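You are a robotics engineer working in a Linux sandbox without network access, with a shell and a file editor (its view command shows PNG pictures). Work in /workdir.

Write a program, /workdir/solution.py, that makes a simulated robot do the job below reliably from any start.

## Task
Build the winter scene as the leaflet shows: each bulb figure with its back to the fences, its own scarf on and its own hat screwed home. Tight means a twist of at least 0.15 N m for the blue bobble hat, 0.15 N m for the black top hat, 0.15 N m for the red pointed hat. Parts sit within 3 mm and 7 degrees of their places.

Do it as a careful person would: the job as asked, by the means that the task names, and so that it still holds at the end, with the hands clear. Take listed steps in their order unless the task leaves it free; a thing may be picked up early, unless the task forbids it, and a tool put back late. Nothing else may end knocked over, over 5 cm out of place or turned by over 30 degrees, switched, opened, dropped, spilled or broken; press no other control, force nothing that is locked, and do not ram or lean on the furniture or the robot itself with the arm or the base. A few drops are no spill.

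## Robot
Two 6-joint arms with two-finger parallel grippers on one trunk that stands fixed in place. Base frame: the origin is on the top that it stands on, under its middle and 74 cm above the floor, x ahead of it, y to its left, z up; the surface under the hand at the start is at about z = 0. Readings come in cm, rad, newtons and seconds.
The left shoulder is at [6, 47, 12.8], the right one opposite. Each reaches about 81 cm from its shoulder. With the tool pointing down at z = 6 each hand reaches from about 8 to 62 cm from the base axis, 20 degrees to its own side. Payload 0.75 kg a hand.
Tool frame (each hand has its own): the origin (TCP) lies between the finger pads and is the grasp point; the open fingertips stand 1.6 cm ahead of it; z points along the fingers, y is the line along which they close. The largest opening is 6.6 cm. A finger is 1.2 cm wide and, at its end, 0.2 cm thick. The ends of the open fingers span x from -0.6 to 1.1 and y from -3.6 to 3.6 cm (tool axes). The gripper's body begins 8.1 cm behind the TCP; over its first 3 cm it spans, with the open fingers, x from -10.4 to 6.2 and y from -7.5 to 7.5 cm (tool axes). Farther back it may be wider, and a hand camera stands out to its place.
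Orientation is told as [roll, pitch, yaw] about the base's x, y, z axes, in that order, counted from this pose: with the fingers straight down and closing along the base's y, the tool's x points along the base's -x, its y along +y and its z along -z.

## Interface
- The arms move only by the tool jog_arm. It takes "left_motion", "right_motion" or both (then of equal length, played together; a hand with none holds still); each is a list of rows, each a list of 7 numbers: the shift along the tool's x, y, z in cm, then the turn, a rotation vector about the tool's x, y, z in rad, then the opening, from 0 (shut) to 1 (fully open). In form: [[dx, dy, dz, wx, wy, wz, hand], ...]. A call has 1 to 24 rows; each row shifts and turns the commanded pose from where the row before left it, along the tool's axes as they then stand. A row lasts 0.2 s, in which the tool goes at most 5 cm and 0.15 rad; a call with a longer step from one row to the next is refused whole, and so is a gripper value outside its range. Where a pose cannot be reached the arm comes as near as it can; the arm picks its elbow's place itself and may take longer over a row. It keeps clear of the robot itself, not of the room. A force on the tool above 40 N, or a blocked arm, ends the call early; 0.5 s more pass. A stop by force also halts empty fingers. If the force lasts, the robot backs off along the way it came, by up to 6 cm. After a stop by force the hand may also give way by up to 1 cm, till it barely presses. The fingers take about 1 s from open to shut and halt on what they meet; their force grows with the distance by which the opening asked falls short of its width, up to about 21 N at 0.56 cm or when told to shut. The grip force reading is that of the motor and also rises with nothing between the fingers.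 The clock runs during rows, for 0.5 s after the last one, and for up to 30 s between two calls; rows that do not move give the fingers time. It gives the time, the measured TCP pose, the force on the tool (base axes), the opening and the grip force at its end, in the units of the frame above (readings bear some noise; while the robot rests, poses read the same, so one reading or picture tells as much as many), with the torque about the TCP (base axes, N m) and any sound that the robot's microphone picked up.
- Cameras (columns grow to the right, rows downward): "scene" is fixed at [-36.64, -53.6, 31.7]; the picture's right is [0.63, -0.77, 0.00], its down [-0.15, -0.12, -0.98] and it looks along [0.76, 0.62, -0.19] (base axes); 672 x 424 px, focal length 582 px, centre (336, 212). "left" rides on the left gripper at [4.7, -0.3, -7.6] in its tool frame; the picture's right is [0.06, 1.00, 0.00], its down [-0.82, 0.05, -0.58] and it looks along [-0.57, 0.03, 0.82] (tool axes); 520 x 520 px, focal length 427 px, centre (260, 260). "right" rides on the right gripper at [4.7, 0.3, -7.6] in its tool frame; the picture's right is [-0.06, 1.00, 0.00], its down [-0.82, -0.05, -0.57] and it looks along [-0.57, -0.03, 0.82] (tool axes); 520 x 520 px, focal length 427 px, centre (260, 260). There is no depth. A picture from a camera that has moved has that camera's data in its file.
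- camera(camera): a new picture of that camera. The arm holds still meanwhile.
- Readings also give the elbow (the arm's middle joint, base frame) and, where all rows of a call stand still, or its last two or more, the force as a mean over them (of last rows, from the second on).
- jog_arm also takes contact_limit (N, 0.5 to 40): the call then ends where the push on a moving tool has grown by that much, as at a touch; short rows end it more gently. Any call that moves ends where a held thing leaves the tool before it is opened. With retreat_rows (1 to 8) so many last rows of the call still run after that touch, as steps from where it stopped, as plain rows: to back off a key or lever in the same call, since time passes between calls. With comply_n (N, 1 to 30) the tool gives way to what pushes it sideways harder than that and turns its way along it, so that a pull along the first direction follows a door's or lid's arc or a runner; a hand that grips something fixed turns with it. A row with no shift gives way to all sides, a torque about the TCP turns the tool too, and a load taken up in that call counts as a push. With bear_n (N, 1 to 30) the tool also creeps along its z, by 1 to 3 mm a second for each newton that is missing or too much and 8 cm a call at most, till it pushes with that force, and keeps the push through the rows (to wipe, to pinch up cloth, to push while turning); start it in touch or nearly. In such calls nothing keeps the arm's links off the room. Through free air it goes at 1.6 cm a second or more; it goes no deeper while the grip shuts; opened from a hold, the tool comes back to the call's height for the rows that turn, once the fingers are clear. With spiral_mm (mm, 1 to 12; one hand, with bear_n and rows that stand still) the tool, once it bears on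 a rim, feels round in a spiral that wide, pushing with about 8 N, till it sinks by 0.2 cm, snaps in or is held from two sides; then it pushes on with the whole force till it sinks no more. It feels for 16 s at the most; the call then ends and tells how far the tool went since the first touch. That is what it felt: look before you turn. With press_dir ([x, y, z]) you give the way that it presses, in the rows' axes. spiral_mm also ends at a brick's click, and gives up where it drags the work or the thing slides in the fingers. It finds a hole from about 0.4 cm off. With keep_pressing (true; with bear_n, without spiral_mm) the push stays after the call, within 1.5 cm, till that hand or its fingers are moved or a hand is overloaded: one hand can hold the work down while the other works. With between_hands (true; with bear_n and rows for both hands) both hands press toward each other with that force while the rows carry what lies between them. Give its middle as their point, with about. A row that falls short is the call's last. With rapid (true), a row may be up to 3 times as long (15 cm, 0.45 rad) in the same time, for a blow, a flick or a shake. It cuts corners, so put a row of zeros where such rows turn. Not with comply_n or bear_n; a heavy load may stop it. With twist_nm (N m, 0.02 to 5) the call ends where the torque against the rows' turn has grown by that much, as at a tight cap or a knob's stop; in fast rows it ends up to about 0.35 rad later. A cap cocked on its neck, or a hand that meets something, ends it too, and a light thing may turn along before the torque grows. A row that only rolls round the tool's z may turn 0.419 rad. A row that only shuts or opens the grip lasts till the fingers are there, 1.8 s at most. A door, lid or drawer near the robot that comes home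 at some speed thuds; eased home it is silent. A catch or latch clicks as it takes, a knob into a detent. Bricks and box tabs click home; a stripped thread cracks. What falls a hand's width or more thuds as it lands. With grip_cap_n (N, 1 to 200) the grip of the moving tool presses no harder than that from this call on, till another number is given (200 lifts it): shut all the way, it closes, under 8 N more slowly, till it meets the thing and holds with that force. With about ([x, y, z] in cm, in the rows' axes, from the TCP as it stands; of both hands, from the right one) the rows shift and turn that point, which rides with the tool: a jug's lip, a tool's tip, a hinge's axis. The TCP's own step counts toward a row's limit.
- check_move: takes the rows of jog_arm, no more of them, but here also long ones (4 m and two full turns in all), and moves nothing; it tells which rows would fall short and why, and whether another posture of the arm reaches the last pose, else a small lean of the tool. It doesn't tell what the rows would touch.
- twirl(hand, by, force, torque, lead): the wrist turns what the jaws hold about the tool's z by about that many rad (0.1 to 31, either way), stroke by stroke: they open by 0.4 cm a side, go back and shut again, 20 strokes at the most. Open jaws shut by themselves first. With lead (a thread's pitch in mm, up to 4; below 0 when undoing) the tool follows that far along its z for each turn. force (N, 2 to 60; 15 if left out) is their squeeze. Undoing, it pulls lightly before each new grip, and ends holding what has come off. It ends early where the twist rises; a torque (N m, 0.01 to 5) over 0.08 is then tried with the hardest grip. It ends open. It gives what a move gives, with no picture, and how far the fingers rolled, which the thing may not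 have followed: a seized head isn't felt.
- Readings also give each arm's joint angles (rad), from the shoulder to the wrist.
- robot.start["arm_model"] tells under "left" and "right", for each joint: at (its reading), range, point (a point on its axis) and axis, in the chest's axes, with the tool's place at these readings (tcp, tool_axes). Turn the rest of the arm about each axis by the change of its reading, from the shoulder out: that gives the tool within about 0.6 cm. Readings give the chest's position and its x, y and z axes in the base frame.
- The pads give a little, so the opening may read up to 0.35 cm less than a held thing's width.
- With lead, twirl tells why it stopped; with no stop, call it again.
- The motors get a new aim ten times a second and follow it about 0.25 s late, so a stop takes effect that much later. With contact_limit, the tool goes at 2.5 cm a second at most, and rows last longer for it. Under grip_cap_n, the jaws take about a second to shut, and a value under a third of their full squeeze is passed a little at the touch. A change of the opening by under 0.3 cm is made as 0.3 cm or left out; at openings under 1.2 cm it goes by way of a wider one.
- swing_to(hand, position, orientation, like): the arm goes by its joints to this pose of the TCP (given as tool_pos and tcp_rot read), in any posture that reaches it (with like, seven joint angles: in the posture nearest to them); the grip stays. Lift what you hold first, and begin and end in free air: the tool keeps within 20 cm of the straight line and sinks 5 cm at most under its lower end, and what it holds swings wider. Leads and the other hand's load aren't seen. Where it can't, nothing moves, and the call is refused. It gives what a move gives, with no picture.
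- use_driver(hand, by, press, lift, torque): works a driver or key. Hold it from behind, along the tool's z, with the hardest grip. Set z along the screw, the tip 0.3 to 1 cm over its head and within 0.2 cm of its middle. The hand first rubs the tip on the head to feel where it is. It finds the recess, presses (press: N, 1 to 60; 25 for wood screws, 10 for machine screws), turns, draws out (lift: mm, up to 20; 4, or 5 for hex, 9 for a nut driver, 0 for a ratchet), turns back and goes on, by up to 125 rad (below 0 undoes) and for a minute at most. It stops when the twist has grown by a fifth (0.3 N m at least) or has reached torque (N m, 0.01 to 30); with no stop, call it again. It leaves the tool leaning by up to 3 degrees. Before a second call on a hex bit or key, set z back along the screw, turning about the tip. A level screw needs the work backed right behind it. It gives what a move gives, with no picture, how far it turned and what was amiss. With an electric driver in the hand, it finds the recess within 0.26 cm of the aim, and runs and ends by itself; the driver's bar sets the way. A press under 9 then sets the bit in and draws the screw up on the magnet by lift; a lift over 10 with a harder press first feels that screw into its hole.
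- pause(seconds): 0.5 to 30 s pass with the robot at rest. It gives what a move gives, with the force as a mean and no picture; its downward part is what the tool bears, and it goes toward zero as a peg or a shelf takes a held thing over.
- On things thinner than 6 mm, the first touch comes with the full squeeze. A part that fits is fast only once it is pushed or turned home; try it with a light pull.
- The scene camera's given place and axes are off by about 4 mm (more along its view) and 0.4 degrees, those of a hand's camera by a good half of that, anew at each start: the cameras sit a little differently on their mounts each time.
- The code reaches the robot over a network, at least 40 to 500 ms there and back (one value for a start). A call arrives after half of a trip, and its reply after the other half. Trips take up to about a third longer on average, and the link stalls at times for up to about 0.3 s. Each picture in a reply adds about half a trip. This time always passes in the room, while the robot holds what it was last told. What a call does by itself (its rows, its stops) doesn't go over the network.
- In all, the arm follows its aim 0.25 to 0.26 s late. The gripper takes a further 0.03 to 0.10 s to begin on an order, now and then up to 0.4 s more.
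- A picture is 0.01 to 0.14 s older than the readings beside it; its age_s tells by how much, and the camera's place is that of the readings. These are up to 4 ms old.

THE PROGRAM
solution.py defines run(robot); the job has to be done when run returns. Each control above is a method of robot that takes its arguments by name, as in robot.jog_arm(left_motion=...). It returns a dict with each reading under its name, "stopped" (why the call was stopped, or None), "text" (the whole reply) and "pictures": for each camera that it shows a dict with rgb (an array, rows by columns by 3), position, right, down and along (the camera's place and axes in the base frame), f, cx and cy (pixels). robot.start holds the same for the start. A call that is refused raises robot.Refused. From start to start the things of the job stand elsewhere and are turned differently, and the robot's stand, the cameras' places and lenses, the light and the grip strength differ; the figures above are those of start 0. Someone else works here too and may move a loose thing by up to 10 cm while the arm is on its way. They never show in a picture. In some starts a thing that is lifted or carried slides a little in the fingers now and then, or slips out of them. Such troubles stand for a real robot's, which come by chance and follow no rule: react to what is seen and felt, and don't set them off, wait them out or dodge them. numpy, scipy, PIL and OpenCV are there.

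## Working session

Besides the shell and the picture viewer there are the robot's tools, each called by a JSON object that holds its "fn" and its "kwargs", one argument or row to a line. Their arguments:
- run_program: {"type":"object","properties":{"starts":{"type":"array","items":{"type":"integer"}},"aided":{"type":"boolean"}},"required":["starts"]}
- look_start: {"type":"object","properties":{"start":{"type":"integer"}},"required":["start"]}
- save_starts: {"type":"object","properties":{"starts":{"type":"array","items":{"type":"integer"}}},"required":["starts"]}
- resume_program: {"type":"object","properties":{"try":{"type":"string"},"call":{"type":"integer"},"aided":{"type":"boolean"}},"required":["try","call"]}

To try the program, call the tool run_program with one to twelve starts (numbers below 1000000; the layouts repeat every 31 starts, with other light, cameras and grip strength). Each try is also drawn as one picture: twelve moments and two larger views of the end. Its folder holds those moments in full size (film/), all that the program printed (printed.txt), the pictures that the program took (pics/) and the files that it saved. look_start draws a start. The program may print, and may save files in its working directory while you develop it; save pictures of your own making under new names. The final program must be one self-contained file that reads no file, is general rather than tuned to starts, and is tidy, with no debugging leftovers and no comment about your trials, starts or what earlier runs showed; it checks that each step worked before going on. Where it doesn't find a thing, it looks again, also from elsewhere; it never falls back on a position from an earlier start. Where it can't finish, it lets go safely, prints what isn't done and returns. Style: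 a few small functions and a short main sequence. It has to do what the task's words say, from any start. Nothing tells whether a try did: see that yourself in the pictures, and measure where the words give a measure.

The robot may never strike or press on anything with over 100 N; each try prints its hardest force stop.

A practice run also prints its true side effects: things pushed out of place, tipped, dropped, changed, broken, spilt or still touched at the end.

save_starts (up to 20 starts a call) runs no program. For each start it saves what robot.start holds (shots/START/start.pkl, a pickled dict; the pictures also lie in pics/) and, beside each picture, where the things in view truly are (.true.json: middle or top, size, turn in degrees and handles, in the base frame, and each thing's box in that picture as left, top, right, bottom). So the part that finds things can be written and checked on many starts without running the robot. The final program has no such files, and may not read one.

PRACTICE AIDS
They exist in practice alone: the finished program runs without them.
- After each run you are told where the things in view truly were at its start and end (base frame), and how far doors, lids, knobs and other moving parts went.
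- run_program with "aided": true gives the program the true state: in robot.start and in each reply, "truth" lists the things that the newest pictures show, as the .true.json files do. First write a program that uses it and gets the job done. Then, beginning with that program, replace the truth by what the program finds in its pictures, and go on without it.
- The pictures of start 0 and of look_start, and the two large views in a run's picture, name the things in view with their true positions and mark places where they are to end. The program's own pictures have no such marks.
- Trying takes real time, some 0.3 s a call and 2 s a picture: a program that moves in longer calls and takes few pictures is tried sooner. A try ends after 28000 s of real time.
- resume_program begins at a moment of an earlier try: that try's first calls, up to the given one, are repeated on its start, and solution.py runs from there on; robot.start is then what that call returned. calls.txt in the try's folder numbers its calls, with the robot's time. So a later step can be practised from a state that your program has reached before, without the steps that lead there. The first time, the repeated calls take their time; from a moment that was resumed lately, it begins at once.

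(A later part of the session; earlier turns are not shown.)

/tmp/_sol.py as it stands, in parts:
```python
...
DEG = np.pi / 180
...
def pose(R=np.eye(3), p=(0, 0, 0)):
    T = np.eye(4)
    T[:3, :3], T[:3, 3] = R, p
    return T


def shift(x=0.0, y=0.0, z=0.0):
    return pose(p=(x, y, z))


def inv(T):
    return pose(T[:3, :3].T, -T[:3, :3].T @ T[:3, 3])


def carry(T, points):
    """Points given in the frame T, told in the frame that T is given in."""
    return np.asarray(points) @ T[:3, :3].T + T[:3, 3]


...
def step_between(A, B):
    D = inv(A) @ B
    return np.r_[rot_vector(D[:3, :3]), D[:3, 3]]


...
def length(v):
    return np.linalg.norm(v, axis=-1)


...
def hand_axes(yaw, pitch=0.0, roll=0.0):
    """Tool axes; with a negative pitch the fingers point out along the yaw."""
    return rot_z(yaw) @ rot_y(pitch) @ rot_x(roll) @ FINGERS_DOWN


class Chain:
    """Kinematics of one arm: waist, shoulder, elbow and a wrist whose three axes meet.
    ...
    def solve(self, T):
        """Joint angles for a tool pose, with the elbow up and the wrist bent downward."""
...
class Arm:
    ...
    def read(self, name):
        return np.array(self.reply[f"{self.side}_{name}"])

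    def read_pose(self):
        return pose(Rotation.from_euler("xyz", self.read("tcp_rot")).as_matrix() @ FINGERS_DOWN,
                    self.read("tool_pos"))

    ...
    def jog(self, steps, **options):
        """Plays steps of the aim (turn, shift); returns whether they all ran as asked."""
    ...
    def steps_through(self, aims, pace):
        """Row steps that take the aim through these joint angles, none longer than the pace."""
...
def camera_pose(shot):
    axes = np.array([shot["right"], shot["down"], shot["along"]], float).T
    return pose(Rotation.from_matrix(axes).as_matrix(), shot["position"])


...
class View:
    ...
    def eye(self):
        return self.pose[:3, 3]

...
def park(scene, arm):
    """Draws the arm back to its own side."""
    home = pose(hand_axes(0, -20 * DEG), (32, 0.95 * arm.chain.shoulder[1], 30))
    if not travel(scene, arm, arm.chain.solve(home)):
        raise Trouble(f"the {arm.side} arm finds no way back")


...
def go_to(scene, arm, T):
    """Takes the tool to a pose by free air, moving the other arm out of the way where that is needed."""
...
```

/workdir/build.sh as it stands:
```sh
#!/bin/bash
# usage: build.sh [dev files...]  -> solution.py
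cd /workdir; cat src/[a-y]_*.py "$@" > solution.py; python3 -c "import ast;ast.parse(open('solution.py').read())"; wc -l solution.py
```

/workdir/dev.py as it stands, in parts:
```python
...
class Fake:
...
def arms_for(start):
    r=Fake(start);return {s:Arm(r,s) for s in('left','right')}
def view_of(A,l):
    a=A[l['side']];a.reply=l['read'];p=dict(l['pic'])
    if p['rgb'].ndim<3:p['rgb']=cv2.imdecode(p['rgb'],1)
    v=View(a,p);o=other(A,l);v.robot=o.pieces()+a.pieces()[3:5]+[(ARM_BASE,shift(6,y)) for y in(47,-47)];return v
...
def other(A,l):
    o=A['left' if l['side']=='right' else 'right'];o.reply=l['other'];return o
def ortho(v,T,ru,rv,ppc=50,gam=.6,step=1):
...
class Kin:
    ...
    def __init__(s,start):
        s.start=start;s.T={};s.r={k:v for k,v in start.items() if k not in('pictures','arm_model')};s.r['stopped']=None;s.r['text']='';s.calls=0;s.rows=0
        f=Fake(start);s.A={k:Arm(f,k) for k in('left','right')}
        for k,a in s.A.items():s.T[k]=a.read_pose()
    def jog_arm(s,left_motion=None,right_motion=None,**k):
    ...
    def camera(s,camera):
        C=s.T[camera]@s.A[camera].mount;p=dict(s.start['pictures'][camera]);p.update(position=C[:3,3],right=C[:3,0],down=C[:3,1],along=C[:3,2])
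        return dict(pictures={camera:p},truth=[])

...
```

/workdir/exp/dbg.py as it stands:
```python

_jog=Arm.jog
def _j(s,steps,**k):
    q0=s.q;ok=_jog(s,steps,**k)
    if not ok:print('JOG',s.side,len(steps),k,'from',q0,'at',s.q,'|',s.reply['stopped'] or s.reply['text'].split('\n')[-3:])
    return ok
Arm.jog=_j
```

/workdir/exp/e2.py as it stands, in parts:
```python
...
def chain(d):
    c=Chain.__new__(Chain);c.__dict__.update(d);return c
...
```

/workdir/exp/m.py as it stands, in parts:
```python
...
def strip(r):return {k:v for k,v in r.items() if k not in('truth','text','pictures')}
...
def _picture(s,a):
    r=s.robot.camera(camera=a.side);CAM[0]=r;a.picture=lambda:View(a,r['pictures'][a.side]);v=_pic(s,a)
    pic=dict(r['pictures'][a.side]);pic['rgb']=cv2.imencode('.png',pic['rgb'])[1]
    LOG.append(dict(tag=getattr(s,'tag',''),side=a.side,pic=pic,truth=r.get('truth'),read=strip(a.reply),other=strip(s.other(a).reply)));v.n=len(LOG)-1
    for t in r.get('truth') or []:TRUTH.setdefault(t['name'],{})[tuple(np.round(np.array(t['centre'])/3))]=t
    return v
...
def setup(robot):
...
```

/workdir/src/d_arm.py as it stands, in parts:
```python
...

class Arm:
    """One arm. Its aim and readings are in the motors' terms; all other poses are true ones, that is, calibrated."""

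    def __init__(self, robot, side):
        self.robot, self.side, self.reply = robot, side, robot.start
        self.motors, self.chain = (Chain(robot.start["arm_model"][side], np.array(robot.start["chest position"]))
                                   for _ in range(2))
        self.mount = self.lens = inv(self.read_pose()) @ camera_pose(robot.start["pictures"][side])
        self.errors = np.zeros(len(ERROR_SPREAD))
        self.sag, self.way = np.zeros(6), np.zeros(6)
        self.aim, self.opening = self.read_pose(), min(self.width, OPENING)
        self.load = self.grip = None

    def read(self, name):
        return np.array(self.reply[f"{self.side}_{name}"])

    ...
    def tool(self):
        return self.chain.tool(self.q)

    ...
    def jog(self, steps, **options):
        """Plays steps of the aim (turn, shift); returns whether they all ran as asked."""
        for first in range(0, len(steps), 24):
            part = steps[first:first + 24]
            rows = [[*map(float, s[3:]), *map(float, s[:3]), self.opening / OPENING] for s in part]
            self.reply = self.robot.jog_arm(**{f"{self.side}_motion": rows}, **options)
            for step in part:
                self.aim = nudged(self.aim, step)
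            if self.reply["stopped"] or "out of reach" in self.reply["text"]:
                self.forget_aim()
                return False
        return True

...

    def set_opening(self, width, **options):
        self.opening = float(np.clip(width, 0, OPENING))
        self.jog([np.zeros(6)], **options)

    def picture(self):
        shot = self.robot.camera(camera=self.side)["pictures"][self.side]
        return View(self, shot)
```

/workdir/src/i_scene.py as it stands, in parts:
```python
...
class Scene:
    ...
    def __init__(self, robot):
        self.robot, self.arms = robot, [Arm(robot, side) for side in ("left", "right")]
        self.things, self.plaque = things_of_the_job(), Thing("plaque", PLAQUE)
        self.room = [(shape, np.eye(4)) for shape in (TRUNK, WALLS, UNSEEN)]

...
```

```bash
cd /workdir && cat runs/019*/out.txt
```

```text
G [0.21 0.25] -0.25751234937741185
left aim-q [ 0.422  0.234 -0.109 -0.228 -0.072  0.7  ]
step 1.5 moved [1.76  1.714 0.346 1.189 1.645 1.651] lag [ 0.162  0.02   1.045  0.083 -0.217  0.549] 6.6
step 0.3 moved [ 0.064 -0.08   1.185  0.421 -0.279  0.259] lag [ 0.398  0.4    0.16  -0.039  0.362  0.59 ] 7.5
step 0.2 moved [ 0.386  0.471  0.063 -0.077  0.709  0.274] lag [ 0.212  0.129  0.297  0.238 -0.148  0.516] 8.4
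step 0.1 moved [-0.006  0.062  0.023  0.049 -0.19   0.013] lag [0.318 0.168 0.374 0.289 0.142 0.603] 9.2
step 0.1 moved [0.172 0.14  0.171 0.266 0.447 0.25 ] lag [ 0.245  0.128  0.303  0.123 -0.205  0.454] 10.1
step 0.05 moved [-0.01   0.09  -0.056  0.053 -0.012 -0.004] lag [ 0.306  0.088  0.409  0.121 -0.144  0.508] 10.9
step 0.05 moved [ 0.009 -0.032  0.052 -0.028 -0.094  0.013] lag [ 0.346  0.171  0.407  0.199 -0.     0.544] 11.8
step 0.05 moved [ 0.112  0.054 -0.03   0.04   0.064  0.114] lag [ 0.284  0.167  0.487  0.209 -0.014  0.481] 12.6
step 0.02 moved [ 0.009 -0.021  0.073  0.002 -0.051  0.015] lag [0.295 0.208 0.434 0.227 0.057 0.485] 13.5
step 0.02 moved [ 0.009 -0.018  0.05   0.001 -0.03   0.013] lag [0.305 0.246 0.404 0.246 0.107 0.492] 14.3
step 0.02 moved [ 0.128  0.038  0.003 -0.034  0.078  0.125] lag [0.197 0.227 0.422 0.3   0.049 0.387] 15.1
step 0 moved [ 0.009 -0.021  0.073  0.002 -0.051  0.015] lag [0.188 0.248 0.349 0.298 0.1   0.372] 16.0
step 0 moved [ 0.016  0.001  0.036  0.002 -0.035  0.02 ] lag [0.172 0.247 0.313 0.296 0.135 0.352] 16.8
step 0.2 moved [0.001 0.097 0.052 0.365 0.317 0.019] lag [0.37  0.35  0.46  0.131 0.018 0.532] 17.6
step 0.5 moved [0.473 0.594 0.26  0.698 0.642 0.525] lag [ 0.398  0.256  0.701 -0.067 -0.125  0.507] 18.5

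step 1.5 moved [0.75  0.041 1.188 1.429 0.843 0.81 ] lag [ 0.352  1.204 -0.389  0.139  0.781  0.182] 19.3
step 0.3 moved [0.263 0.299 0.041 0.387 0.725 0.281] lag [ 0.389  1.204 -0.13   0.052  0.356  0.201] 20.2
step 0.2 moved [ 0.263 -0.081  0.611  0.041 -0.118  0.257] lag [ 0.326  1.485 -0.541  0.211  0.674  0.145] 21.0
step 0.1 moved [ 0.109  0.336 -0.045  0.093  0.395  0.182] lag [ 0.317  1.249 -0.396  0.218  0.379  0.063] 21.9
step 0.1 moved [ 0.043  0.189 -0.017  0.283  0.336  0.068] lag [ 0.374  1.16  -0.279  0.035  0.143  0.095] 22.7
step 0.05 moved [ 0.016 -0.004  0.064  0.002 -0.058  0.024] lag [ 0.408  1.214 -0.293  0.083  0.251  0.121] 23.6
step 0.05 moved [ 0.064  0.114  0.079  0.007 -0.183  0.089] lag [ 0.394  1.149 -0.322  0.126  0.484  0.082] 24.4
step 0.05 moved [ 0.055  0.03   0.008  0.003 -0.03   0.06 ] lag [ 0.389  1.169 -0.28   0.173  0.564  0.072] 25.3
step 0.02 moved [ 0.003 -0.046  0.115  0.002 -0.068  0.012] lag [ 0.407  1.235 -0.374  0.192  0.653  0.081] 26.1
step 0.02 moved [ 0.099  0.351 -0.095 -0.059  0.864  0.089] lag [ 0.328  0.904 -0.259  0.271 -0.191  0.011] 27.1
step 0.02 moved [-0.026  0.047 -0.07   0.062 -0.4   -0.067] lag [ 0.374  0.878 -0.169  0.229  0.228  0.099] 27.9
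step 0 moved [ 0.009 -0.024  0.078  0.001 -0.053  0.016] lag [ 0.364  0.901 -0.247  0.228  0.281  0.082] 28.8
step 0 moved [ 0.016 -0.001  0.041  0.001 -0.037  0.021] lag [ 0.348  0.903 -0.288  0.226  0.318  0.061] 29.6
step 0.2 moved [ 0.154  0.076 -0.118  0.404  0.441  0.228] lag [0.394 1.026 0.03  0.023 0.077 0.033] 30.5
step 0.5 moved [ 0.495  0.1    0.774  0.353 -0.043  0.394] lag [ 0.398  1.427 -0.244  0.17   0.621  0.139] 31.3

step 1.5 moved [0.916 1.829 1.227 1.547 0.759 1.442] lag [0.186 1.097 0.517 0.123 0.12  0.197] 32.2
step 0.3 moved [0.074 0.468 0.495 0.158 0.117 0.227] lag [0.412 0.929 0.323 0.265 0.303 0.27 ] 33.0
step 0.2 moved [0.375 0.183 0.252 0.417 0.212 0.177] lag [0.237 0.946 0.271 0.048 0.291 0.293] 33.9
step 0.1 moved [ 0.021  0.031  0.018  0.053  0.118 -0.01 ] lag [0.316 1.015 0.352 0.095 0.273 0.403] 34.7
step 0.1 moved [0.049 0.126 0.075 0.036 0.166 0.368] lag [0.367 0.99  0.377 0.159 0.207 0.135] 35.7
step 0.05 moved [ 0.142  0.146  0.27   0.101 -0.042 -0.037] lag [0.275 0.894 0.158 0.108 0.299 0.222] 36.6
step 0.05 moved [ 0.002 -0.033 -0.045  0.032  0.319  0.018] lag [0.323 0.977 0.253 0.126 0.029 0.254] 37.5
step 0.05 moved [ 0.03   0.008 -0.01  -0.027 -0.028 -0.031] lag [0.343 1.018 0.313 0.203 0.107 0.335] 38.3
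step 0.02 moved [0.033 0.026 0.028 0.027 0.045 0.029] lag [0.33  1.012 0.305 0.196 0.082 0.327] 39.1
step 0.02 moved [ 0.029  0.034 -0.003  0.001  0.042 -0.022] lag [0.321 0.998 0.329 0.215 0.06  0.369] 40.0
step 0.02 moved [-0.004  0.126  0.219 -0.03  -0.144 -0.018] lag [0.345 0.893 0.129 0.265 0.224 0.407] 40.8
step 0 moved [ 0.01   0.015  0.025 -0.001 -0.008 -0.011] lag [0.336 0.877 0.104 0.266 0.232 0.418] 41.7
step 0 moved [0.088 0.055 0.087 0.085 0.372 0.048] lag [ 0.248  0.823  0.017  0.181 -0.14   0.37 ] 42.5
step 0.2 moved [ 0.126 -0.065 -0.177  0.151  0.442  0.326] lag [ 0.321  1.088  0.394  0.23  -0.382  0.244] 43.4
step 0.5 moved [ 0.578  0.723  0.602  0.477 -0.186  0.386] lag [0.243 0.865 0.292 0.253 0.304 0.358] 44.2

right aim-q [ 0.257  0.446 -0.536 -0.133 -0.149  0.219]
step 1.5 moved [1.326 1.494 0.369 1.367 1.396 1.158] lag [ 0.432  0.452  0.595 -0.    -0.045  0.561] 52.7
step 0.3 moved [0.347 0.211 0.497 0.283 0.01  0.495] lag [0.385 0.541 0.398 0.016 0.245 0.367] 53.5
step 0.2 moved [0.352 0.044 0.486 0.059 0.018 0.591] lag [ 0.233  0.696  0.112  0.157  0.426 -0.024] 54.3
step 0.1 moved [ 0.148  0.368 -0.008  0.301  0.478  0.127] lag [ 0.185  0.428  0.22  -0.044  0.048 -0.051] 55.2
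step 0.1 moved [-0.023  0.007  0.085  0.077 -0.011 -0.036] lag [ 0.308  0.52   0.235 -0.022  0.159  0.084] 56.0
step 0.05 moved [ 0.022  0.029  0.199 -0.005 -0.144  0.039] lag [0.336 0.541 0.086 0.033 0.354 0.095] 56.9
step 0.05 moved [ 0.073  0.161 -0.016  0.075  0.279  0.159] lag [ 0.313  0.43   0.152  0.009  0.125 -0.014] 57.7
step 0.05 moved [ 0.05   0.029 -0.008 -0.082  0.063  0.064] lag [ 0.313  0.451  0.21   0.141  0.111 -0.028] 58.6
step 0.02 moved [ 0.173 -0.014 -0.022  0.007  0.052  0.168] lag [ 0.159  0.486  0.252  0.154  0.079 -0.176] 59.4
step 0.02 moved [ 0.013 -0.004  0.044 -0.    -0.038  0.017] lag [ 0.166  0.51   0.228  0.174  0.138 -0.173] 60.4
step 0.02 moved [ 0.013 -0.004  0.044 -0.    -0.038  0.017] lag [ 0.173  0.534  0.204  0.194  0.196 -0.169] 61.2
step 0 moved [-0.041 -0.021  0.04   0.08  -0.021 -0.056] lag [ 0.215  0.555  0.164  0.114  0.217 -0.113] 62.1
step 0 moved [ 0.048 -0.     0.097  0.    -0.092  0.057] lag [ 0.166  0.555  0.067  0.114  0.31  -0.17 ] 62.9
step 0.2 moved [0.008 0.217 0.002 0.399 0.366 0.021] lag [ 0.358  0.538  0.265 -0.085  0.144  0.009] 63.8
step 0.5 moved [0.612 0.642 0.242 0.085 0.545 0.567] lag [ 0.246  0.397  0.522  0.33   0.099 -0.058] 64.6

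step 1.5 moved [0.938 0.379 0.591 0.885 1.177 1.375] lag [0.316 0.724 0.387 0.285 0.224 0.184] 65.4
step 0.3 moved [0.176 0.255 0.529 0.455 0.167 0.323] lag [0.44  0.769 0.158 0.131 0.357 0.16 ] 66.3
step 0.2 moved [0.053 0.314 0.022 0.411 0.55  0.057] lag [ 0.587  0.655  0.337 -0.08   0.007  0.303] 67.1
step 0.1 moved [ 0.233  0.145 -0.001 -0.01   0.044  0.24 ] lag [0.454 0.61  0.437 0.029 0.063 0.163] 68.0
step 0.1 moved [ 0.303  0.174  0.101 -0.024  0.127 -0.029] lag [0.251 0.536 0.437 0.153 0.036 0.291] 68.9
step 0.05 moved [ 0.004 -0.009  0.068 -0.002 -0.046  0.125] lag [0.297 0.594 0.418 0.205 0.132 0.217] 69.7
step 0.05 moved [ 0.007  0.071  0.031 -0.003 -0.081  0.19 ] lag [0.34  0.573 0.437 0.259 0.263 0.077] 70.6
step 0.05 moved [ 0.013 -0.002  0.061 -0.001 -0.057  0.02 ] lag [0.377 0.626 0.427 0.31  0.37  0.107] 71.4
step 0.02 moved [0.035 0.347 0.019 0.226 0.671 0.027] lag [ 0.362  0.299  0.428  0.104 -0.282  0.1  ] 72.3
step 0.02 moved [ 0.013 -0.008  0.029 -0.001 -0.019  0.015] lag [ 0.369  0.328  0.418  0.124 -0.243  0.105] 73.1
step 0.02 moved [-0.003  0.031  0.001 -0.001 -0.033  0.001] lag [ 0.392  0.316  0.437  0.145 -0.19   0.124] 74.0
step 0 moved [ 0.013 -0.006  0.045 -0.001 -0.038  0.018] lag [ 0.38   0.322  0.392  0.146 -0.152  0.106] 74.8
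step 0 moved [ 0.006  0.108 -0.073 -0.008  0.121 -0.054] lag [ 0.374  0.214  0.465  0.154 -0.273  0.16 ] 75.6
step 0.2 moved [ 0.382 -0.073  0.082  0.075 -0.04   0.367] lag [ 0.192  0.487  0.583  0.279 -0.033 -0.006] 76.5
step 0.5 moved [0.431 0.405 0.44  0.387 0.307 0.502] lag [ 0.261  0.582  0.643  0.391  0.16  -0.009] 77.3

step 1.5 moved [0.85  1.542 0.378 1.619 1.282 1.192] lag [0.389 0.541 0.479 0.272 0.058 0.299] 78.1
step 0.3 moved [0.447 0.357 0.514 0.524 0.241 0.187] lag [0.241 0.484 0.265 0.047 0.118 0.412] 79.0
step 0.2 moved [ 0.048  0.125  0.079 -0.034  0.202  0.322] lag [0.394 0.558 0.386 0.281 0.115 0.29 ] 79.8
step 0.1 moved [ 0.346  0.393  0.46   0.459  0.004 -0.05 ] lag [ 0.148  0.266  0.026 -0.078  0.211  0.44 ] 80.8
step 0.1 moved [ 0.03  -0.011  0.037 -0.014  0.223  0.102] lag [0.218 0.377 0.088 0.036 0.088 0.438] 81.6
step 0.05 moved [ 0.004  0.028  0.013 -0.     0.016 -0.001] lag [0.264 0.399 0.125 0.087 0.122 0.489] 82.5
step 0.05 moved [0.004 0.02  0.001 0.02  0.263 0.474] lag [ 0.309  0.429  0.174  0.116 -0.09   0.065] 83.3
step 0.05 moved [ 0. -0.  0. -0.  0. -0.] lag [ 0.359  0.479  0.224  0.166 -0.04   0.115] 84.1
step 0.02 moved [ 0.011  0.082  0.055 -0.     0.028 -0.007] lag [ 0.368  0.416  0.189  0.187 -0.049  0.142] 85.0
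step 0.02 moved [ 0.004  0.026  0.03   0.    -0.003 -0.004] lag [ 0.384  0.41   0.179  0.206 -0.026  0.166] 85.8
step 0.02 moved [ 0.014  0.009  0.029  0.001 -0.018 -0.017] lag [0.391 0.422 0.17  0.226 0.012 0.203] 86.6
step 0 moved [ 0.004  0.026  0.03   0.    -0.003 -0.004] lag [0.387 0.396 0.14  0.225 0.015 0.207] 87.5
step 0 moved [ 0.014  0.011  0.012  0.     0.001 -0.014] lag [0.373 0.385 0.128 0.225 0.014 0.221] 88.3
step 0.2 moved [ 0.267  0.097  0.119  0.412 -0.005  0.043] lag [0.307 0.488 0.209 0.013 0.219 0.378] 89.2
step 0.5 moved [0.282 0.542 0.421 0.038 0.487 0.684] lag [0.525 0.446 0.287 0.475 0.232 0.194] 90.0
```

```bash
cd /workdir && cat > exp/m2.py <<'EOF'
def run(robot):
    sc=setup(robot);np.set_printoptions(precision=2);rg=np.random.default_rng(0)
    for a,p in zip(sc.arms,((38,10,22),(30,-20,20))):
        T=pose(hand_axes(0.3,-0.1),p);go_to(sc,a,T);goal=a.chain.solve(T)
        for name,prof in (('1.2 step',(1.2,1.2,1.2,0)),('2 step',(2,2,2,0)),('2 ramp2',(2,2,2,1,0)),('2 ramp4',(2,2,2,1.5,1,.5,0)),('3 ramp3',(3,3,3,2,1,0)),('decay',(1.5,1.5,-1.2,-1.2,1,1,-.8,-.8,.65,.65,-.5,-.5,.4,.4,-.3,-.3,0))):
          for way in (np.array([1,1,1,1,1,1]),-np.array([1,1,1,1,1,1])):
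            E=[]
            for k in range(6):
                aim=goal+rg.normal(size=6)*.25*DEG
                a.jog(a.steps_through([aim-way*d*DEG for d in prof+(0,)],4));E.append((aim-a.q)/DEG)
            print(a.side,name,way[0],'lag',np.mean(E,0),'sd',np.std(E,0,ddof=1))
        # shoulder alone
        mid=None
        for k in range(3):
            aim=goal.copy();a.jog(a.steps_through([aim+2*DEG]*3+[aim]*2,4));l1=aim-a.q
            a.jog(a.steps_through([aim-2*DEG]*3+[aim]*2,4));l2=aim-a.q
            aim=a.q+(l1+l2)/2;a.jog(a.steps_through([aim],4));q0=a.q
            for d in(-1.5,-.5,.5,1,1.5,.5,-3):
                aim[1]+=d*DEG;a.jog(a.steps_through([aim],4));print('  shoulder',d,(a.q-q0)/DEG)
        park(sc,a)
EOF
./build.sh exp/dbg.py exp/m.py exp/m2.py
```

```text
1353 solution.py
```

{"fn": "run_program", "kwargs": {
  "starts": [1],
  "aided": true
}}

```text
start 1: the program ran to its end; ended at 421 s after 209 calls; force stops 0; side effects: none; picture: runs/020_start1/film.png
truly, at the start (base frame, cm): pale blue plaque middle [24.3, 2.2, 0.9], turned 169.0 degrees; penguin bulb middle [45.2, 33.8, 6.6], turned -91.0 degrees; yellow scarf ring middle [31.5, -35.9, 2.0], turned 90.0 degrees; snowman bulb middle [45.1, 26.3, 6.6], turned -1.0 degrees; red scarf ring middle [31.6, -20.3, 2.0], turned 90.0 degrees; elf bulb middle [50.8, 44.2, 6.6], turned 68.0 degrees; purple scarf ring middle [31.6, -28.1, 2.0], turned 90.0 degrees; wooden fir tree middle [38.2, 34.9, 5.7], turned -143.0 degrees; craft stick fence middle [29.4, 40.1, 4.0], turned -91.0 degrees; wooden fir tree middle [36.0, 26.0, 5.7], turned 89.0 degrees; craft stick fence middle [29.1, 28.1, 4.0], turned -91.0 degrees; blue bobble hat middle [45.9,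 -27.9, 3.1], turned 4.0 degrees; black top hat middle [46.5, -36.0, 2.5], turned 86.0 degrees; red pointed hat middle [46.5, -14.9, 1.7], turned -51.0 degrees; hat board middle [37.6, -28.1, 0.8], turned -90.0 degrees; figure board middle [38.2, 33.9, 1.2], turned -91.0 degrees
truly, at the end (base frame, cm): pale blue plaque middle [24.3, 2.2, 0.9], turned 169.0 degrees; penguin bulb middle [45.2, 33.8, 6.6], turned -91.0 degrees; yellow scarf ring middle [31.5, -35.9, 2.0], turned 90.0 degrees; snowman bulb middle [45.1, 26.3, 6.6], turned -1.0 degrees; red scarf ring middle [31.6, -20.3, 2.0], turned 90.0 degrees; elf bulb middle [50.8, 44.2, 6.6], turned 68.0 degrees; purple scarf ring middle [31.6, -28.1, 2.0], turned 90.0 degrees; wooden fir tree middle [38.2, 34.9, 5.7], turned -143.0 degrees; craft stick fence middle [29.4, 40.1, 4.0], turned -91.0 degrees; wooden fir tree middle [36.0, 26.0, 5.7], turned 89.0 degrees; craft stick fence middle [29.1, 28.1, 4.0], turned -91.0 degrees; blue bobble hat middle [45.9, -27.9, 3.1], turned 4.0 degrees; black top hat middle [46.5, -36.0, 2.5], turned 86.0 degrees; red pointed hat middle [46.5, -14.9, 1.7], turned -51.0 degrees; yellow t-shirt middle [43.2, -51.9, 3.1], its own corners (two of the hem, then the upper outer ends) [[44.3, -55.1, 0.9], [45.0, -52.5, 0.1], [51.8, -46.1, 0.1], [33.2, -54.6, 0.2]], the middle of its top edge [41.5, -47.5, 0.2], 21% lying open; figure board middle [38.2, 33.9, 1.2], turned -91.0 degrees
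```

```bash
cd /workdir && cat runs/020*/out.txt
```

```text
G [0.21 0.25] -0.25751234937741185
left 1.2 step 1 lag [0.33 0.1  0.37 0.03 0.05 0.4 ] sd [0.07 0.18 0.33 0.09 0.18 0.13]
left 1.2 step -1 lag [-0.27 -0.88 -0.2  -0.21 -0.2  -0.2 ] sd [0.04 0.14 0.31 0.13 0.18 0.24]
left 2 step 1 lag [ 0.17  0.39  0.49  0.04 -0.01  0.46] sd [0.11 0.16 0.33 0.1  0.23 0.13]
left 2 step -1 lag [-0.25 -1.28  0.06 -0.07 -0.39 -0.22] sd [0.05 0.15 0.29 0.04 0.13 0.1 ]
left 2 ramp2 1 lag [ 0.16  0.14  0.75  0.08 -0.09  0.35] sd [0.06 0.1  0.15 0.1  0.17 0.09]
left 2 ramp2 -1 lag [-0.24 -1.2  -0.11 -0.18 -0.21 -0.24] sd [0.05 0.16 0.31 0.07 0.18 0.11]
left 2 ramp4 1 lag [ 0.27  0.19  0.74  0.04 -0.16  0.4 ] sd [0.07 0.12 0.15 0.12 0.15 0.06]
left 2 ramp4 -1 lag [-0.28 -1.35  0.24 -0.23 -0.39 -0.05] sd [0.04 0.09 0.15 0.11 0.08 0.22]
left 3 ramp3 1 lag [ 0.27  0.03  1.09  0.08 -0.31  0.53] sd [0.11 0.16 0.34 0.16 0.22 0.14]
left 3 ramp3 -1 lag [-0.23 -1.29  0.19 -0.13 -0.4  -0.13] sd [0.09 0.09 0.14 0.11 0.14 0.09]
left decay 1 lag [ 0.05 -0.76  0.98 -0.14 -0.73  0.2 ] sd [0.09 0.2  0.17 0.08 0.14 0.14]
left decay -1 lag [ 0.06 -0.94  1.05  0.03 -0.53  0.25] sd [0.08 0.16 0.33 0.06 0.24 0.09]
  shoulder -1.5 [ 0.03 -0.51 -0.24 -0.05  0.3   0.03]
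  shoulder -0.5 [-0.   -1.21 -0.18 -0.01 -0.05 -0.02]
  shoulder 0.5 [ 0.01 -1.24 -0.15 -0.07 -0.21 -0.01]
  shoulder 1 [-0.02 -1.28 -0.11  0.04 -0.16 -0.03]
  shoulder 1.5 [ 0.01  0.37 -0.35 -0.26 -0.02 -0.02]
  shoulder 0.5 [-0.04  0.55 -0.13 -0.17 -0.33 -0.12]
  shoulder -3 [ 0.01 -0.72 -0.27  0.02 -0.   -0.01]
  shoulder -1.5 [ 0.04 -0.37 -0.34 -0.05  0.25 -0.  ]
  shoulder -0.5 [-0.01 -1.5  -0.17 -0.   -0.46  0.05]
  shoulder 0.5 [ 0.01 -1.58  0.2  -0.1  -0.8   0.09]
  shoulder 1 [ 0.01 -1.49  0.32 -0.04 -0.61  0.03]
  shoulder 1.5 [ 0.05  0.39  0.11 -0.12 -0.11  0.1 ]
  shoulder 0.5 [ 0.01  0.65 -0.13 -0.09 -0.56  0.07]
  shoulder -3 [ 0.02 -0.86  0.1  -0.06 -0.57  0.14]
  shoulder -1.5 [ 0.02 -0.68 -0.14  0.13  0.14  0.04]
  shoulder -0.5 [-0.04 -1.15 -0.03  0.36  0.27 -0.1 ]
  shoulder 0.5 [-0.04 -1.56  0.3   0.23 -0.02 -0.06]
  shoulder 1 [-0.01 -1.31  0.28  0.07 -0.19 -0.03]
  shoulder 1.5 [ 0.02  0.13  0.12  0.06 -0.11 -0.05]
  shoulder 0.5 [-0.02  0.38  0.36  0.13 -0.45 -0.01]
  shoulder -3 [-0.04 -0.9   0.36  0.09 -0.06 -0.1 ]
right 1.2 step 1 lag [0.3  0.6  0.26 0.04 0.18 0.3 ] sd [0.12 0.07 0.14 0.15 0.19 0.11]
right 1.2 step -1 lag [-0.35 -0.51 -0.7  -0.27 -0.04 -0.29] sd [0.05 0.05 0.12 0.08 0.11 0.21]
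right 2 step 1 lag [0.25 0.53 0.31 0.11 0.15 0.21] sd [0.16 0.07 0.18 0.14 0.14 0.22]
right 2 step -1 lag [-0.44 -0.51 -0.71 -0.09 -0.03 -0.33] sd [0.11 0.22 0.27 0.16 0.11 0.13]
right 2 ramp2 1 lag [0.28 0.51 0.4  0.05 0.08 0.22] sd [0.04 0.11 0.1  0.09 0.14 0.17]
right 2 ramp2 -1 lag [-0.36 -0.6  -0.5  -0.19 -0.14 -0.27] sd [0.05 0.08 0.12 0.12 0.07 0.15]
right 2 ramp4 1 lag [0.29 0.54 0.37 0.04 0.21 0.15] sd [0.15 0.06 0.13 0.18 0.14 0.2 ]
right 2 ramp4 -1 lag [-0.4  -0.45 -0.56 -0.14 -0.08 -0.37] sd [0.07 0.1  0.15 0.19 0.19 0.22]
right 3 ramp3 1 lag [0.41 0.56 0.26 0.03 0.11 0.39] sd [0.1  0.15 0.21 0.16 0.1  0.19]
right 3 ramp3 -1 lag [-0.43 -0.42 -0.84 -0.17  0.01 -0.4 ] sd [0.16 0.1  0.15 0.16 0.19 0.21]
right decay 1 lag [-0.07  0.18 -0.31 -0.02 -0.03 -0.24] sd [0.06 0.09 0.13 0.09 0.09 0.13]
right decay -1 lag [-0.12  0.22 -0.43  0.05  0.15 -0.19] sd [0.09 0.08 0.06 0.08 0.07 0.18]
  shoulder -1.5 [-0.01 -1.21  0.14  0.02 -0.13  0.11]
  shoulder -0.5 [ 0.02 -1.77  0.12  0.07 -0.12  0.06]
  shoulder 0.5 [ 0.01 -1.81  0.17  0.07 -0.12  0.06]
  shoulder 1 [ 0.   -1.19  0.12  0.01  0.02  0.06]
  shoulder 1.5 [-0.07  0.23  0.11 -0.06 -0.15 -0.02]
  shoulder 0.5 [-0.02  0.82  0.18 -0.09 -0.03 -0.02]
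  shoulder -3 [ 0.   -1.17  0.18  0.05 -0.08  0.12]
  shoulder -1.5 [ 0.   -0.65 -0.03  0.17  0.17  0.01]
  shoulder -0.5 [ 0.04 -1.4   0.01 -0.01  0.14  0.07]
  shoulder 0.5 [ 0.02 -1.36 -0.07  0.09  0.03  0.03]
  shoulder 1 [ 0.01 -1.02 -0.13  0.02  0.02  0.06]
  shoulder 1.5 [ 0.06  0.36 -0.07 -0.19 -0.14  0.13]
  shoulder 0.5 [ 0.03  0.85 -0.13 -0.06 -0.23  0.12]
  shoulder -3 [ 0.05 -0.92  0.   -0.11 -0.26  0.1 ]
  shoulder -1.5 [-0.05 -1.26 -0.01  0.01 -0.16 -0.06]
  shoulder -0.5 [-0.02 -1.65  0.   -0.05 -0.11 -0.06]
  shoulder 0.5 [-0.02 -1.64 -0.03 -0.07 -0.37 -0.05]
  shoulder 1 [-0.04 -1.49  0.01 -0.14 -0.12 -0.04]
  shoulder 1.5 [-0.1   0.12  0.01  0.03 -0.31 -0.19]
  shoulder 0.5 [-0.06  0.42 -0.02 -0.07 -0.51 -0.1 ]
  shoulder -3 [-0.06 -1.38  0.07 -0.09 -0.49 -0.05]
```

```bash
cd /workdir && cat > exp/m2.py <<'EOF'
def run(robot):
    sc=setup(robot);np.set_printoptions(precision=2);rg=np.random.default_rng(0)
    a=sc.arms[1];T=pose(hand_axes(0.3,-0.1),(30,-20,20));go_to(sc,a,T)
    a.jog([np.zeros(6)]);P0=a.read_pose();J0=np.delete(a.read('joint angles'),2)
    def show(w):print(w,a.reply['time_s'],(a.read_pose()-P0)[:3,3]*10,(np.delete(a.read('joint angles'),2)-J0)/DEG)
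    for k in range(6):a.reply=robot.pause(seconds=1.0);show('pause')
    for k in range(14):a.jog([np.zeros(6)]);show('zero')
    for k in range(5):a.jog([np.zeros(6)]*10);show('zero10')
    for k in range(4):a.reply=robot.pause(seconds=3.0);show('pause')
    for k in range(25):a.jog([np.array([0,0,0,0,0,.05])]);show('z')
    print(a.reply['text'])
EOF
./build.sh exp/dbg.py exp/m.py exp/m2.py
```

```text
1344 solution.py
```

{"fn": "run_program", "kwargs": {
  "starts": [1],
  "aided": true
}}

```text
start 1: the program ran to its end; ended at 78 s after 57 calls; force stops 0; side effects: none; picture: runs/021_start1/film.png
truly, at the start (base frame, cm): pale blue plaque middle [24.3, 2.2, 0.9], turned 169.0 degrees; penguin bulb middle [45.2, 33.8, 6.6], turned -91.0 degrees; yellow scarf ring middle [31.5, -35.9, 2.0], turned 90.0 degrees; snowman bulb middle [45.1, 26.3, 6.6], turned -1.0 degrees; red scarf ring middle [31.6, -20.3, 2.0], turned 90.0 degrees; elf bulb middle [50.8, 44.2, 6.6], turned 68.0 degrees; purple scarf ring middle [31.6, -28.1, 2.0], turned 90.0 degrees; wooden fir tree middle [38.2, 34.9, 5.7], turned -143.0 degrees; craft stick fence middle [29.4, 40.1, 4.0], turned -91.0 degrees; wooden fir tree middle [36.0, 26.0, 5.7], turned 89.0 degrees; craft stick fence middle [29.1, 28.1, 4.0], turned -91.0 degrees; blue bobble hat middle [45.9, -27.9, 3.1], turned 4.0 degrees; black top hat middle [46.5, -36.0, 2.5], turned 86.0 degrees; red pointed hat middle [46.5, -14.9, 1.7], turned -51.0 degrees; hat board middle [37.6, -28.1, 0.8], turned -90.0 degrees; figure board middle [38.2, 33.9, 1.2], turned -91.0 degrees
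truly, at the end (base frame, cm): pale blue plaque middle [24.3, 2.2, 0.9], turned 169.0 degrees; penguin bulb middle [45.2, 33.8, 6.6], turned -91.0 degrees; yellow scarf ring middle [31.5, -35.9, 2.0], turned 90.0 degrees; snowman bulb middle [45.1, 26.3, 6.6], turned -1.0 degrees; red scarf ring middle [31.6, -20.3, 2.0], turned 90.0 degrees; purple scarf ring middle [31.6, -28.1, 2.0], turned 90.0 degrees; wooden fir tree middle [38.2, 34.9, 5.7], turned -143.0 degrees; craft stick fence middle [29.4, 40.1, 4.0], turned -91.0 degrees; wooden fir tree middle [36.0, 26.0, 5.7], turned 89.0 degrees; craft stick fence middle [29.1, 28.1, 4.0], turned -91.0 degrees; blue bobble hat middle [45.9, -27.9, 3.1], turned 4.0 degrees; black top hat middle [46.5, -36.0, 2.5], turned 86.0 degrees; red pointed hat middle [46.5, -14.9, 1.7], turned -51.0 degrees; hat board middle [37.6, -28.1, 0.8], turned -90.0 degrees; figure board middle [38.2, 33.9, 1.2], turned -91.0 degrees; winter scene leaflet middle [63.0, 2.5, 13.3], turned -90.0 degrees
```

```bash
cd /workdir && cat runs/021*/out.txt
```

```text
G [0.21 0.25] -0.25751234937741185
pause 9.0 [0.2 0.2 0.2] [ 0.    0.   -0.11  0.    0.    0.  ]
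pause 10.6 [0.5 0.4 0.4] [ 0.    0.   -0.11  0.    0.    0.06]
pause 12.2 [0.6 0.6 0.6] [ 0.    0.   -0.17  0.    0.    0.06]
pause 13.9 [0.6 0.8 0.7] [ 0.    0.   -0.17  0.    0.    0.06]
pause 15.5 [0.6 1.  0.9] [ 0.    0.11 -0.29  0.    0.    0.06]
pause 17.1 [0.7 1.1 1. ] [ 0.    0.11 -0.29  0.    0.    0.06]
zero 18.0 [0.7 1.2 1.1] [ 0.11  0.11 -0.29  0.    0.    0.06]
zero 18.9 [0.7 1.3 1.1] [ 0.11  0.11 -0.29  0.    0.    0.06]
zero 19.7 [0.7 1.4 1.2] [ 0.11  0.11 -0.29  0.    0.    0.06]
zero 20.5 [0.8 1.4 1.2] [ 0.11  0.11 -0.4  -0.11  0.    0.06]
zero 21.4 [0.8 1.5 1.2] [ 0.11  0.11 -0.4  -0.11  0.    0.06]
zero 22.2 [1.  1.7 1.2] [ 0.11  0.11 -0.4  -0.11  0.    0.06]
zero 23.1 [1.  1.7 1.2] [ 0.11  0.11 -0.4  -0.11  0.    0.06]
zero 23.9 [1.  1.8 1.2] [ 0.11  0.11 -0.4  -0.11  0.    0.06]
zero 24.8 [1.  1.8 1.3] [ 0.11  0.11 -0.4  -0.11  0.    0.06]
zero 25.6 [1.1 1.9 1.3] [ 0.11  0.11 -0.4  -0.11  0.    0.06]
zero 26.4 [1.1 1.9 1.3] [ 0.11  0.11 -0.4  -0.11  0.    0.06]
zero 27.3 [1.1 2.  1.3] [ 0.11  0.11 -0.4  -0.11  0.    0.06]
zero 28.1 [1.1 2.  1.3] [ 0.11  0.11 -0.4  -0.11  0.    0.06]
zero 28.9 [1.1 2.  1.3] [ 0.11  0.11 -0.52 -0.11  0.    0.06]
zero10 31.6 [1.1 2.2 1.4] [ 0.11  0.11 -0.52 -0.11  0.    0.06]
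zero10 34.3 [0.9 2.3 1.4] [ 0.11  0.23 -0.52 -0.11  0.    0.06]
zero10 36.9 [0.9 2.4 1.4] [ 0.11  0.23 -0.52 -0.11  0.    0.06]
zero10 39.5 [0.9 2.4 1.4] [ 0.11  0.23 -0.52 -0.11  0.    0.17]
zero10 42.2 [0.9 2.5 1.4] [ 0.23  0.23 -0.52 -0.11  0.    0.17]
pause 45.8 [0.9 2.6 1.4] [ 0.23  0.23 -0.52 -0.11  0.    0.17]
pause 49.4 [0.9 2.6 1.3] [ 0.23  0.23 -0.52 -0.11  0.    0.17]
pause 53.1 [0.9 2.7 1.3] [ 0.23  0.23 -0.52 -0.11  0.    0.17]
pause 56.7 [0.9 2.7 1.3] [ 0.23  0.23 -0.52 -0.11  0.    0.17]
z 57.5 [0.9 2.8 1.3] [ 0.23  0.23 -0.52 -0.11  0.    0.17]
z 58.4 [1.1 2.7 1.4] [ 0.23  0.23 -0.52 -0.11 -0.11  0.17]
z 59.2 [1.1 2.7 1.3] [ 0.23  0.23 -0.52 -0.11 -0.11  0.17]
z 60.1 [1.1 2.7 1.3] [ 0.23  0.23 -0.52 -0.11 -0.11  0.17]
z 60.9 [1.5 3.2 1.2] [ 0.23  0.23 -0.52 -0.11 -0.29  0.17]
z 61.8 [1.4 3.2 1.1] [ 0.23  0.29 -0.52 -0.11 -0.29  0.17]
z 62.6 [1.7 3.7 1.1] [ 0.23  0.29 -0.52 -0.11 -0.52  0.17]
z 63.4 [1.7 3.6 0.9] [ 0.23  0.29 -0.52 -0.11 -0.52  0.17]
z 64.3 [2.  4.1 0.7] [ 0.23  0.29 -0.4  -0.11 -0.69  0.17]
z 65.1 [1.9 4.1 0.6] [ 0.23  0.29 -0.4  -0.11 -0.69  0.17]
z 66.0 [1.9 4.1 0.4] [ 0.23  0.29 -0.4  -0.11 -0.69  0.17]
z 66.8 [ 1.9  4.1 -0.7] [ 0.23  0.29 -0.17 -0.11 -0.92  0.17]
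z 67.6 [ 2.1  4.1 -1.2] [ 0.23  0.29 -0.11 -0.11 -0.97  0.17]
z 68.5 [ 2.1  4.  -1.4] [ 0.23  0.29  0.   -0.11 -1.09  0.17]
z 69.3 [ 2.3  4.3 -1.7] [ 0.23  0.29  0.   -0.11 -1.2   0.17]
z 70.2 [ 2.2  4.3 -1.9] [ 0.23  0.29  0.   -0.11 -1.2   0.17]
z 71.0 [ 2.2  4.5 -3.2] [ 0.23  0.29  0.29 -0.11 -1.49  0.17]
z 71.8 [ 2.2  4.4 -3.4] [ 0.23  0.29  0.29 -0.11 -1.49  0.17]
z 72.7 [ 2.4  4.4 -4. ] [ 0.23  0.4   0.29 -0.11 -1.6   0.17]
z 73.5 [ 2.1  4.3 -5. ] [ 0.23  0.4   0.4  -0.11 -1.72  0.17]
z 74.4 [ 2.1  4.3 -5.6] [ 0.23  0.4   0.63 -0.11 -1.78  0.17]
z 75.2 [ 2.3  4.4 -5.8] [ 0.23  0.4   0.63 -0.11 -1.89  0.17]
z 76.0 [ 2.3  4.4 -6. ] [ 0.23  0.52  0.63 -0.11 -1.89  0.17]
z 76.9 [ 2.1  4.1 -6.7] [ 0.23  0.52  0.8  -0.11 -2.01  0.17]
z 77.8 [ 2.1  4.2 -7.2] [ 0.23  0.52  0.92 -0.11 -2.18  0.17]
time_s: 77.8
left_tool_pos: [33.05, 12.29, 21.25]
left_tcp_rot: [0.015, 0.016, -0.007]
left_force: [0.4, -0.3, -1.1]
left_ft_torque: [-0.01, 0.0, 0.02]
left_grip_width: 6.6
left_grip_force: 0.1
left_joint angles: [0.908, 0.297, 0.0, 1.225, 0.003, 1.642, 0.901]
left_elbow: [14.88, 35.61, 39.71]
right_tool_pos: [30.58, -19.71, 19.14]
right_tcp_rot: [-0.042, -0.152, 0.213]
right_force: [0.2, 2.0, 3.0]
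right_ft_torque: [-0.08, 0.08, 0.01]
right_grip_width: 6.6
right_grip_force: 0.1
right_joint angles: [0.908, -0.026, 0.0, 1.735, -0.131, 1.346, 0.719]
right_elbow: [9.21, -42.9, 43.01]
right joints allow a turn about the tool's z of: [2.269, -3.665]
chest position: [-0.01, 0.01, 12.81]
chest axes: [[1.0, 0.0, 0.0], [0.0, 1.0, 0.0], [0.0, 0.0, 1.0]]
```

```bash
cd /workdir && python3 - <<'EOF'
import re
s=open('src/d_arm.py').read()
s=s.replace('''class Arm:
    """One arm.''','''class Link:
    """The robot, and its newest readings of both arms."""

    def __init__(self, robot):
        self.robot, self.start, self.reply = robot, robot.start, robot.start

    def call(self, control, **arguments):
        self.reply = getattr(self.robot, control)(**arguments)
        return self.reply


class Arm:
    """One arm.''')
s=s.replace('''    def __init__(self, robot, side):
        self.robot, self.side, self.reply = robot, side, robot.start
        self.motors, self.chain = (Chain(robot.start["arm_model"][side], np.array(robot.start["chest position"]))
                                   for _ in range(2))
        self.mount = self.lens = inv(self.read_pose()) @ camera_pose(robot.start["pictures"][side])
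''','''    def __init__(self, link, side):
        self.link, self.side = link, side
        self.motors, self.chain = (Chain(link.start["arm_model"][side], np.array(link.start["chest position"]))
                                   for _ in range(2))
        self.mount = self.lens = inv(self.read_pose()) @ camera_pose(link.start["pictures"][side])
''')
s=s.replace('np.array(self.reply[f"{self.side}_{name}"])','np.array(self.link.reply[f"{self.side}_{name}"])')
s=s.replace('self.reply = self.robot.jog_arm(**{f"{self.side}_motion": rows}, **options)','reply = self.link.call("jog_arm", **{f"{self.side}_motion": rows}, **options)')
s=s.replace('if self.reply["stopped"] or "out of reach" in self.reply["text"]:','if reply["stopped"] or "out of reach" in reply["text"]:')
s=s.replace('self.robot.camera(camera','self.link.robot.camera(camera')
s=s.replace('''    def set_opening(''','''    def miss(self, T, point):
        """Joint steps, mostly the wrist's, that put a point of the tool on its place in T and the tool about right.

        Also how far the point would pass from its place if the shoulder alone made its step.
        """
        q, there = self.q, T @ shift(*point)
        here = self.chain.tool(q) @ shift(*point)
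        J = np.array([step_between(here, self.chain.tool(q + d) @ shift(*point)) for d in 1e-4 * np.eye(6)]).T / 1e-4
        weights, error = np.array([4, 4, 15, 20, 20, 20]), step_between(here, there)
        steps = np.linalg.lstsq(np.r_[J * weights[:, None], np.diag([60, 0, 60, 8, 8, 1])], np.r_[error * weights, np.zeros(6)])[0]
        left = error - J[:, 1] * steps[1]
        return steps, length(left[3:]) + abs(left[2])

    def bump(self, steps, still=0):
        """Moves the aim by these joint steps."""
        aim = self.motors.solve(self.aim)
        self.sag += steps
        return self.jog(self.steps_through([aim + steps * k for k in (0.33, 0.67, 1)], 3) + [np.zeros(6)] * still)

    def set_opening(''')
open('src/d_arm.py','w').write(s)
s=open('src/i_scene.py').read()
s=s.replace('self.robot, self.arms = robot, [Arm(robot, side) for side in ("left", "right")]','self.link = Link(robot)\n        self.arms = [Arm(self.link, side) for side in ("left", "right")]')
open('src/i_scene.py','w').write(s)
s=open('exp/m.py').read()
s=s.replace('s.robot.camera','s.link.robot.camera').replace('strip(a.reply)','strip(s.link.reply)').replace('strip(s.other(a).reply)','strip(s.link.reply)')
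open('exp/m.py','w').write(s)
s=open('exp/dbg.py').read()
s=s.replace('s.reply','s.link.reply')
open('exp/dbg.py','w').write(s)
s=open('dev.py').read()
s=s.replace("r=Fake(start);return {s:Arm(r,s) for s in('left','right')}","r=Fake(start);return {s:Arm(Link(r),s) for s in('left','right')}")
s=s.replace("a.reply=l['read']","a.link.reply=l['read']").replace("o.reply=l['other']","o.link.reply=l['other']").replace("Arm(f,k)","Arm(Link(f),k)")
open('dev.py','w').write(s)
EOF
cat > exp/m2.py <<'EOF'
def run(robot):
    sc=setup(robot);np.set_printoptions(precision=2);rg=np.random.default_rng(0);tip=np.array([0,0,10.])
    for a,p,pit in ((sc.arms[0],(38,10,22),0),(sc.arms[0],(25,25,22),-.1),(sc.arms[1],(30,-20,20),0),(sc.arms[1],(35,5,20),-.5)):
        T=pose(hand_axes(np.arctan2(p[1]-a.chain.shoulder[1],p[0]-6),pit),p);go_to(sc,a,shift(z=1.2)@T);tip=T[:3,:3].T@[0,0,-10.];sc.link.call('pause',seconds=12)
        T=shift(*rg.normal(size=2)*.25,-1.0)@a.tool;t0=sc.link.reply['time_s']
        show=lambda w:print(w,round(sc.link.reply['time_s']-t0,1),(carry(a.tool,tip)-carry(T,tip))*10,'miss %.2f'%(10*a.miss(T,tip)[1]),a.miss(T,tip)[0]/DEG,a.read('force'))
        show('start')
        for k in range(7):
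            s,_=a.miss(T,tip);s[1]=.25*DEG*(k<3);a.bump(s*[.8,1,.8,.8,.8,.8],5);show('align')
        for k in range(9):
            s,_=a.miss(T,tip);s[1]=.18*DEG;a.bump(s*[.6,1,.6,.6,.6,.6],1);show('down')
        if p[0]!=38 and p[0]!=30:park(sc,a)
EOF
./build.sh exp/dbg.py exp/m.py exp/m2.py
```

```text
1376 solution.py
```

{"fn": "run_program", "kwargs": {
  "starts": [1],
  "aided": true
}}

```text
start 1: the program ran to its end; ended at 188 s after 75 calls; force stops 0; side effects: none; picture: runs/022_start1/film.png
truly, at the start (base frame, cm): pale blue plaque middle [24.3, 2.2, 0.9], turned 169.0 degrees; penguin bulb middle [45.2, 33.8, 6.6], turned -91.0 degrees; yellow scarf ring middle [31.5, -35.9, 2.0], turned 90.0 degrees; snowman bulb middle [45.1, 26.3, 6.6], turned -1.0 degrees; red scarf ring middle [31.6, -20.3, 2.0], turned 90.0 degrees; elf bulb middle [50.8, 44.2, 6.6], turned 68.0 degrees; purple scarf ring middle [31.6, -28.1, 2.0], turned 90.0 degrees; wooden fir tree middle [38.2, 34.9, 5.7], turned -143.0 degrees; craft stick fence middle [29.4, 40.1, 4.0], turned -91.0 degrees; wooden fir tree middle [36.0, 26.0, 5.7], turned 89.0 degrees; craft stick fence middle [29.1, 28.1, 4.0], turned -91.0 degrees; blue bobble hat middle [45.9, -27.9, 3.1], turned 4.0 degrees; black top hat middle [46.5, -36.0, 2.5], turned 86.0 degrees; red pointed hat middle [46.5, -14.9, 1.7], turned -51.0 degrees; hat board middle [37.6, -28.1, 0.8], turned -90.0 degrees; figure board middle [38.2, 33.9, 1.2], turned -91.0 degrees
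truly, at the end (base frame, cm): pale blue plaque middle [24.3, 2.2, 0.9], turned 169.0 degrees; penguin bulb middle [45.2, 33.8, 6.6], turned -91.0 degrees; yellow scarf ring middle [31.5, -35.9, 2.0], turned 90.0 degrees; snowman bulb middle [45.1, 26.3, 6.6], turned -1.0 degrees; red scarf ring middle [31.6, -20.3, 2.0], turned 90.0 degrees; elf bulb middle [50.8, 44.2, 6.6], turned 68.0 degrees; purple scarf ring middle [31.6, -28.1, 2.0], turned 90.0 degrees; wooden fir tree middle [38.2, 34.9, 5.7], turned -143.0 degrees; craft stick fence middle [29.4, 40.1, 4.0], turned -91.0 degrees; wooden fir tree middle [36.0, 26.0, 5.7], turned 89.0 degrees; craft stick fence middle [29.1, 28.1, 4.0], turned -91.0 degrees; blue bobble hat middle [45.9, -27.9, 3.1], turned 4.0 degrees; black top hat middle [46.5, -36.0, 2.5], turned 86.0 degrees; red pointed hat middle [46.5, -14.9, 1.7], turned -51.0 degrees; yellow t-shirt middle [43.2, -51.9, 3.1], its own corners (two of the hem, then the upper outer ends) [[44.3, -55.1, 0.9], [45.0, -52.5, 0.1], [51.8, -46.1, 0.1], [33.2, -54.6, 0.2]], the middle of its top edge [41.5, -47.5, 0.2], 21% lying open; figure board middle [38.2, 33.9, 1.2], turned -91.0 degrees
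```

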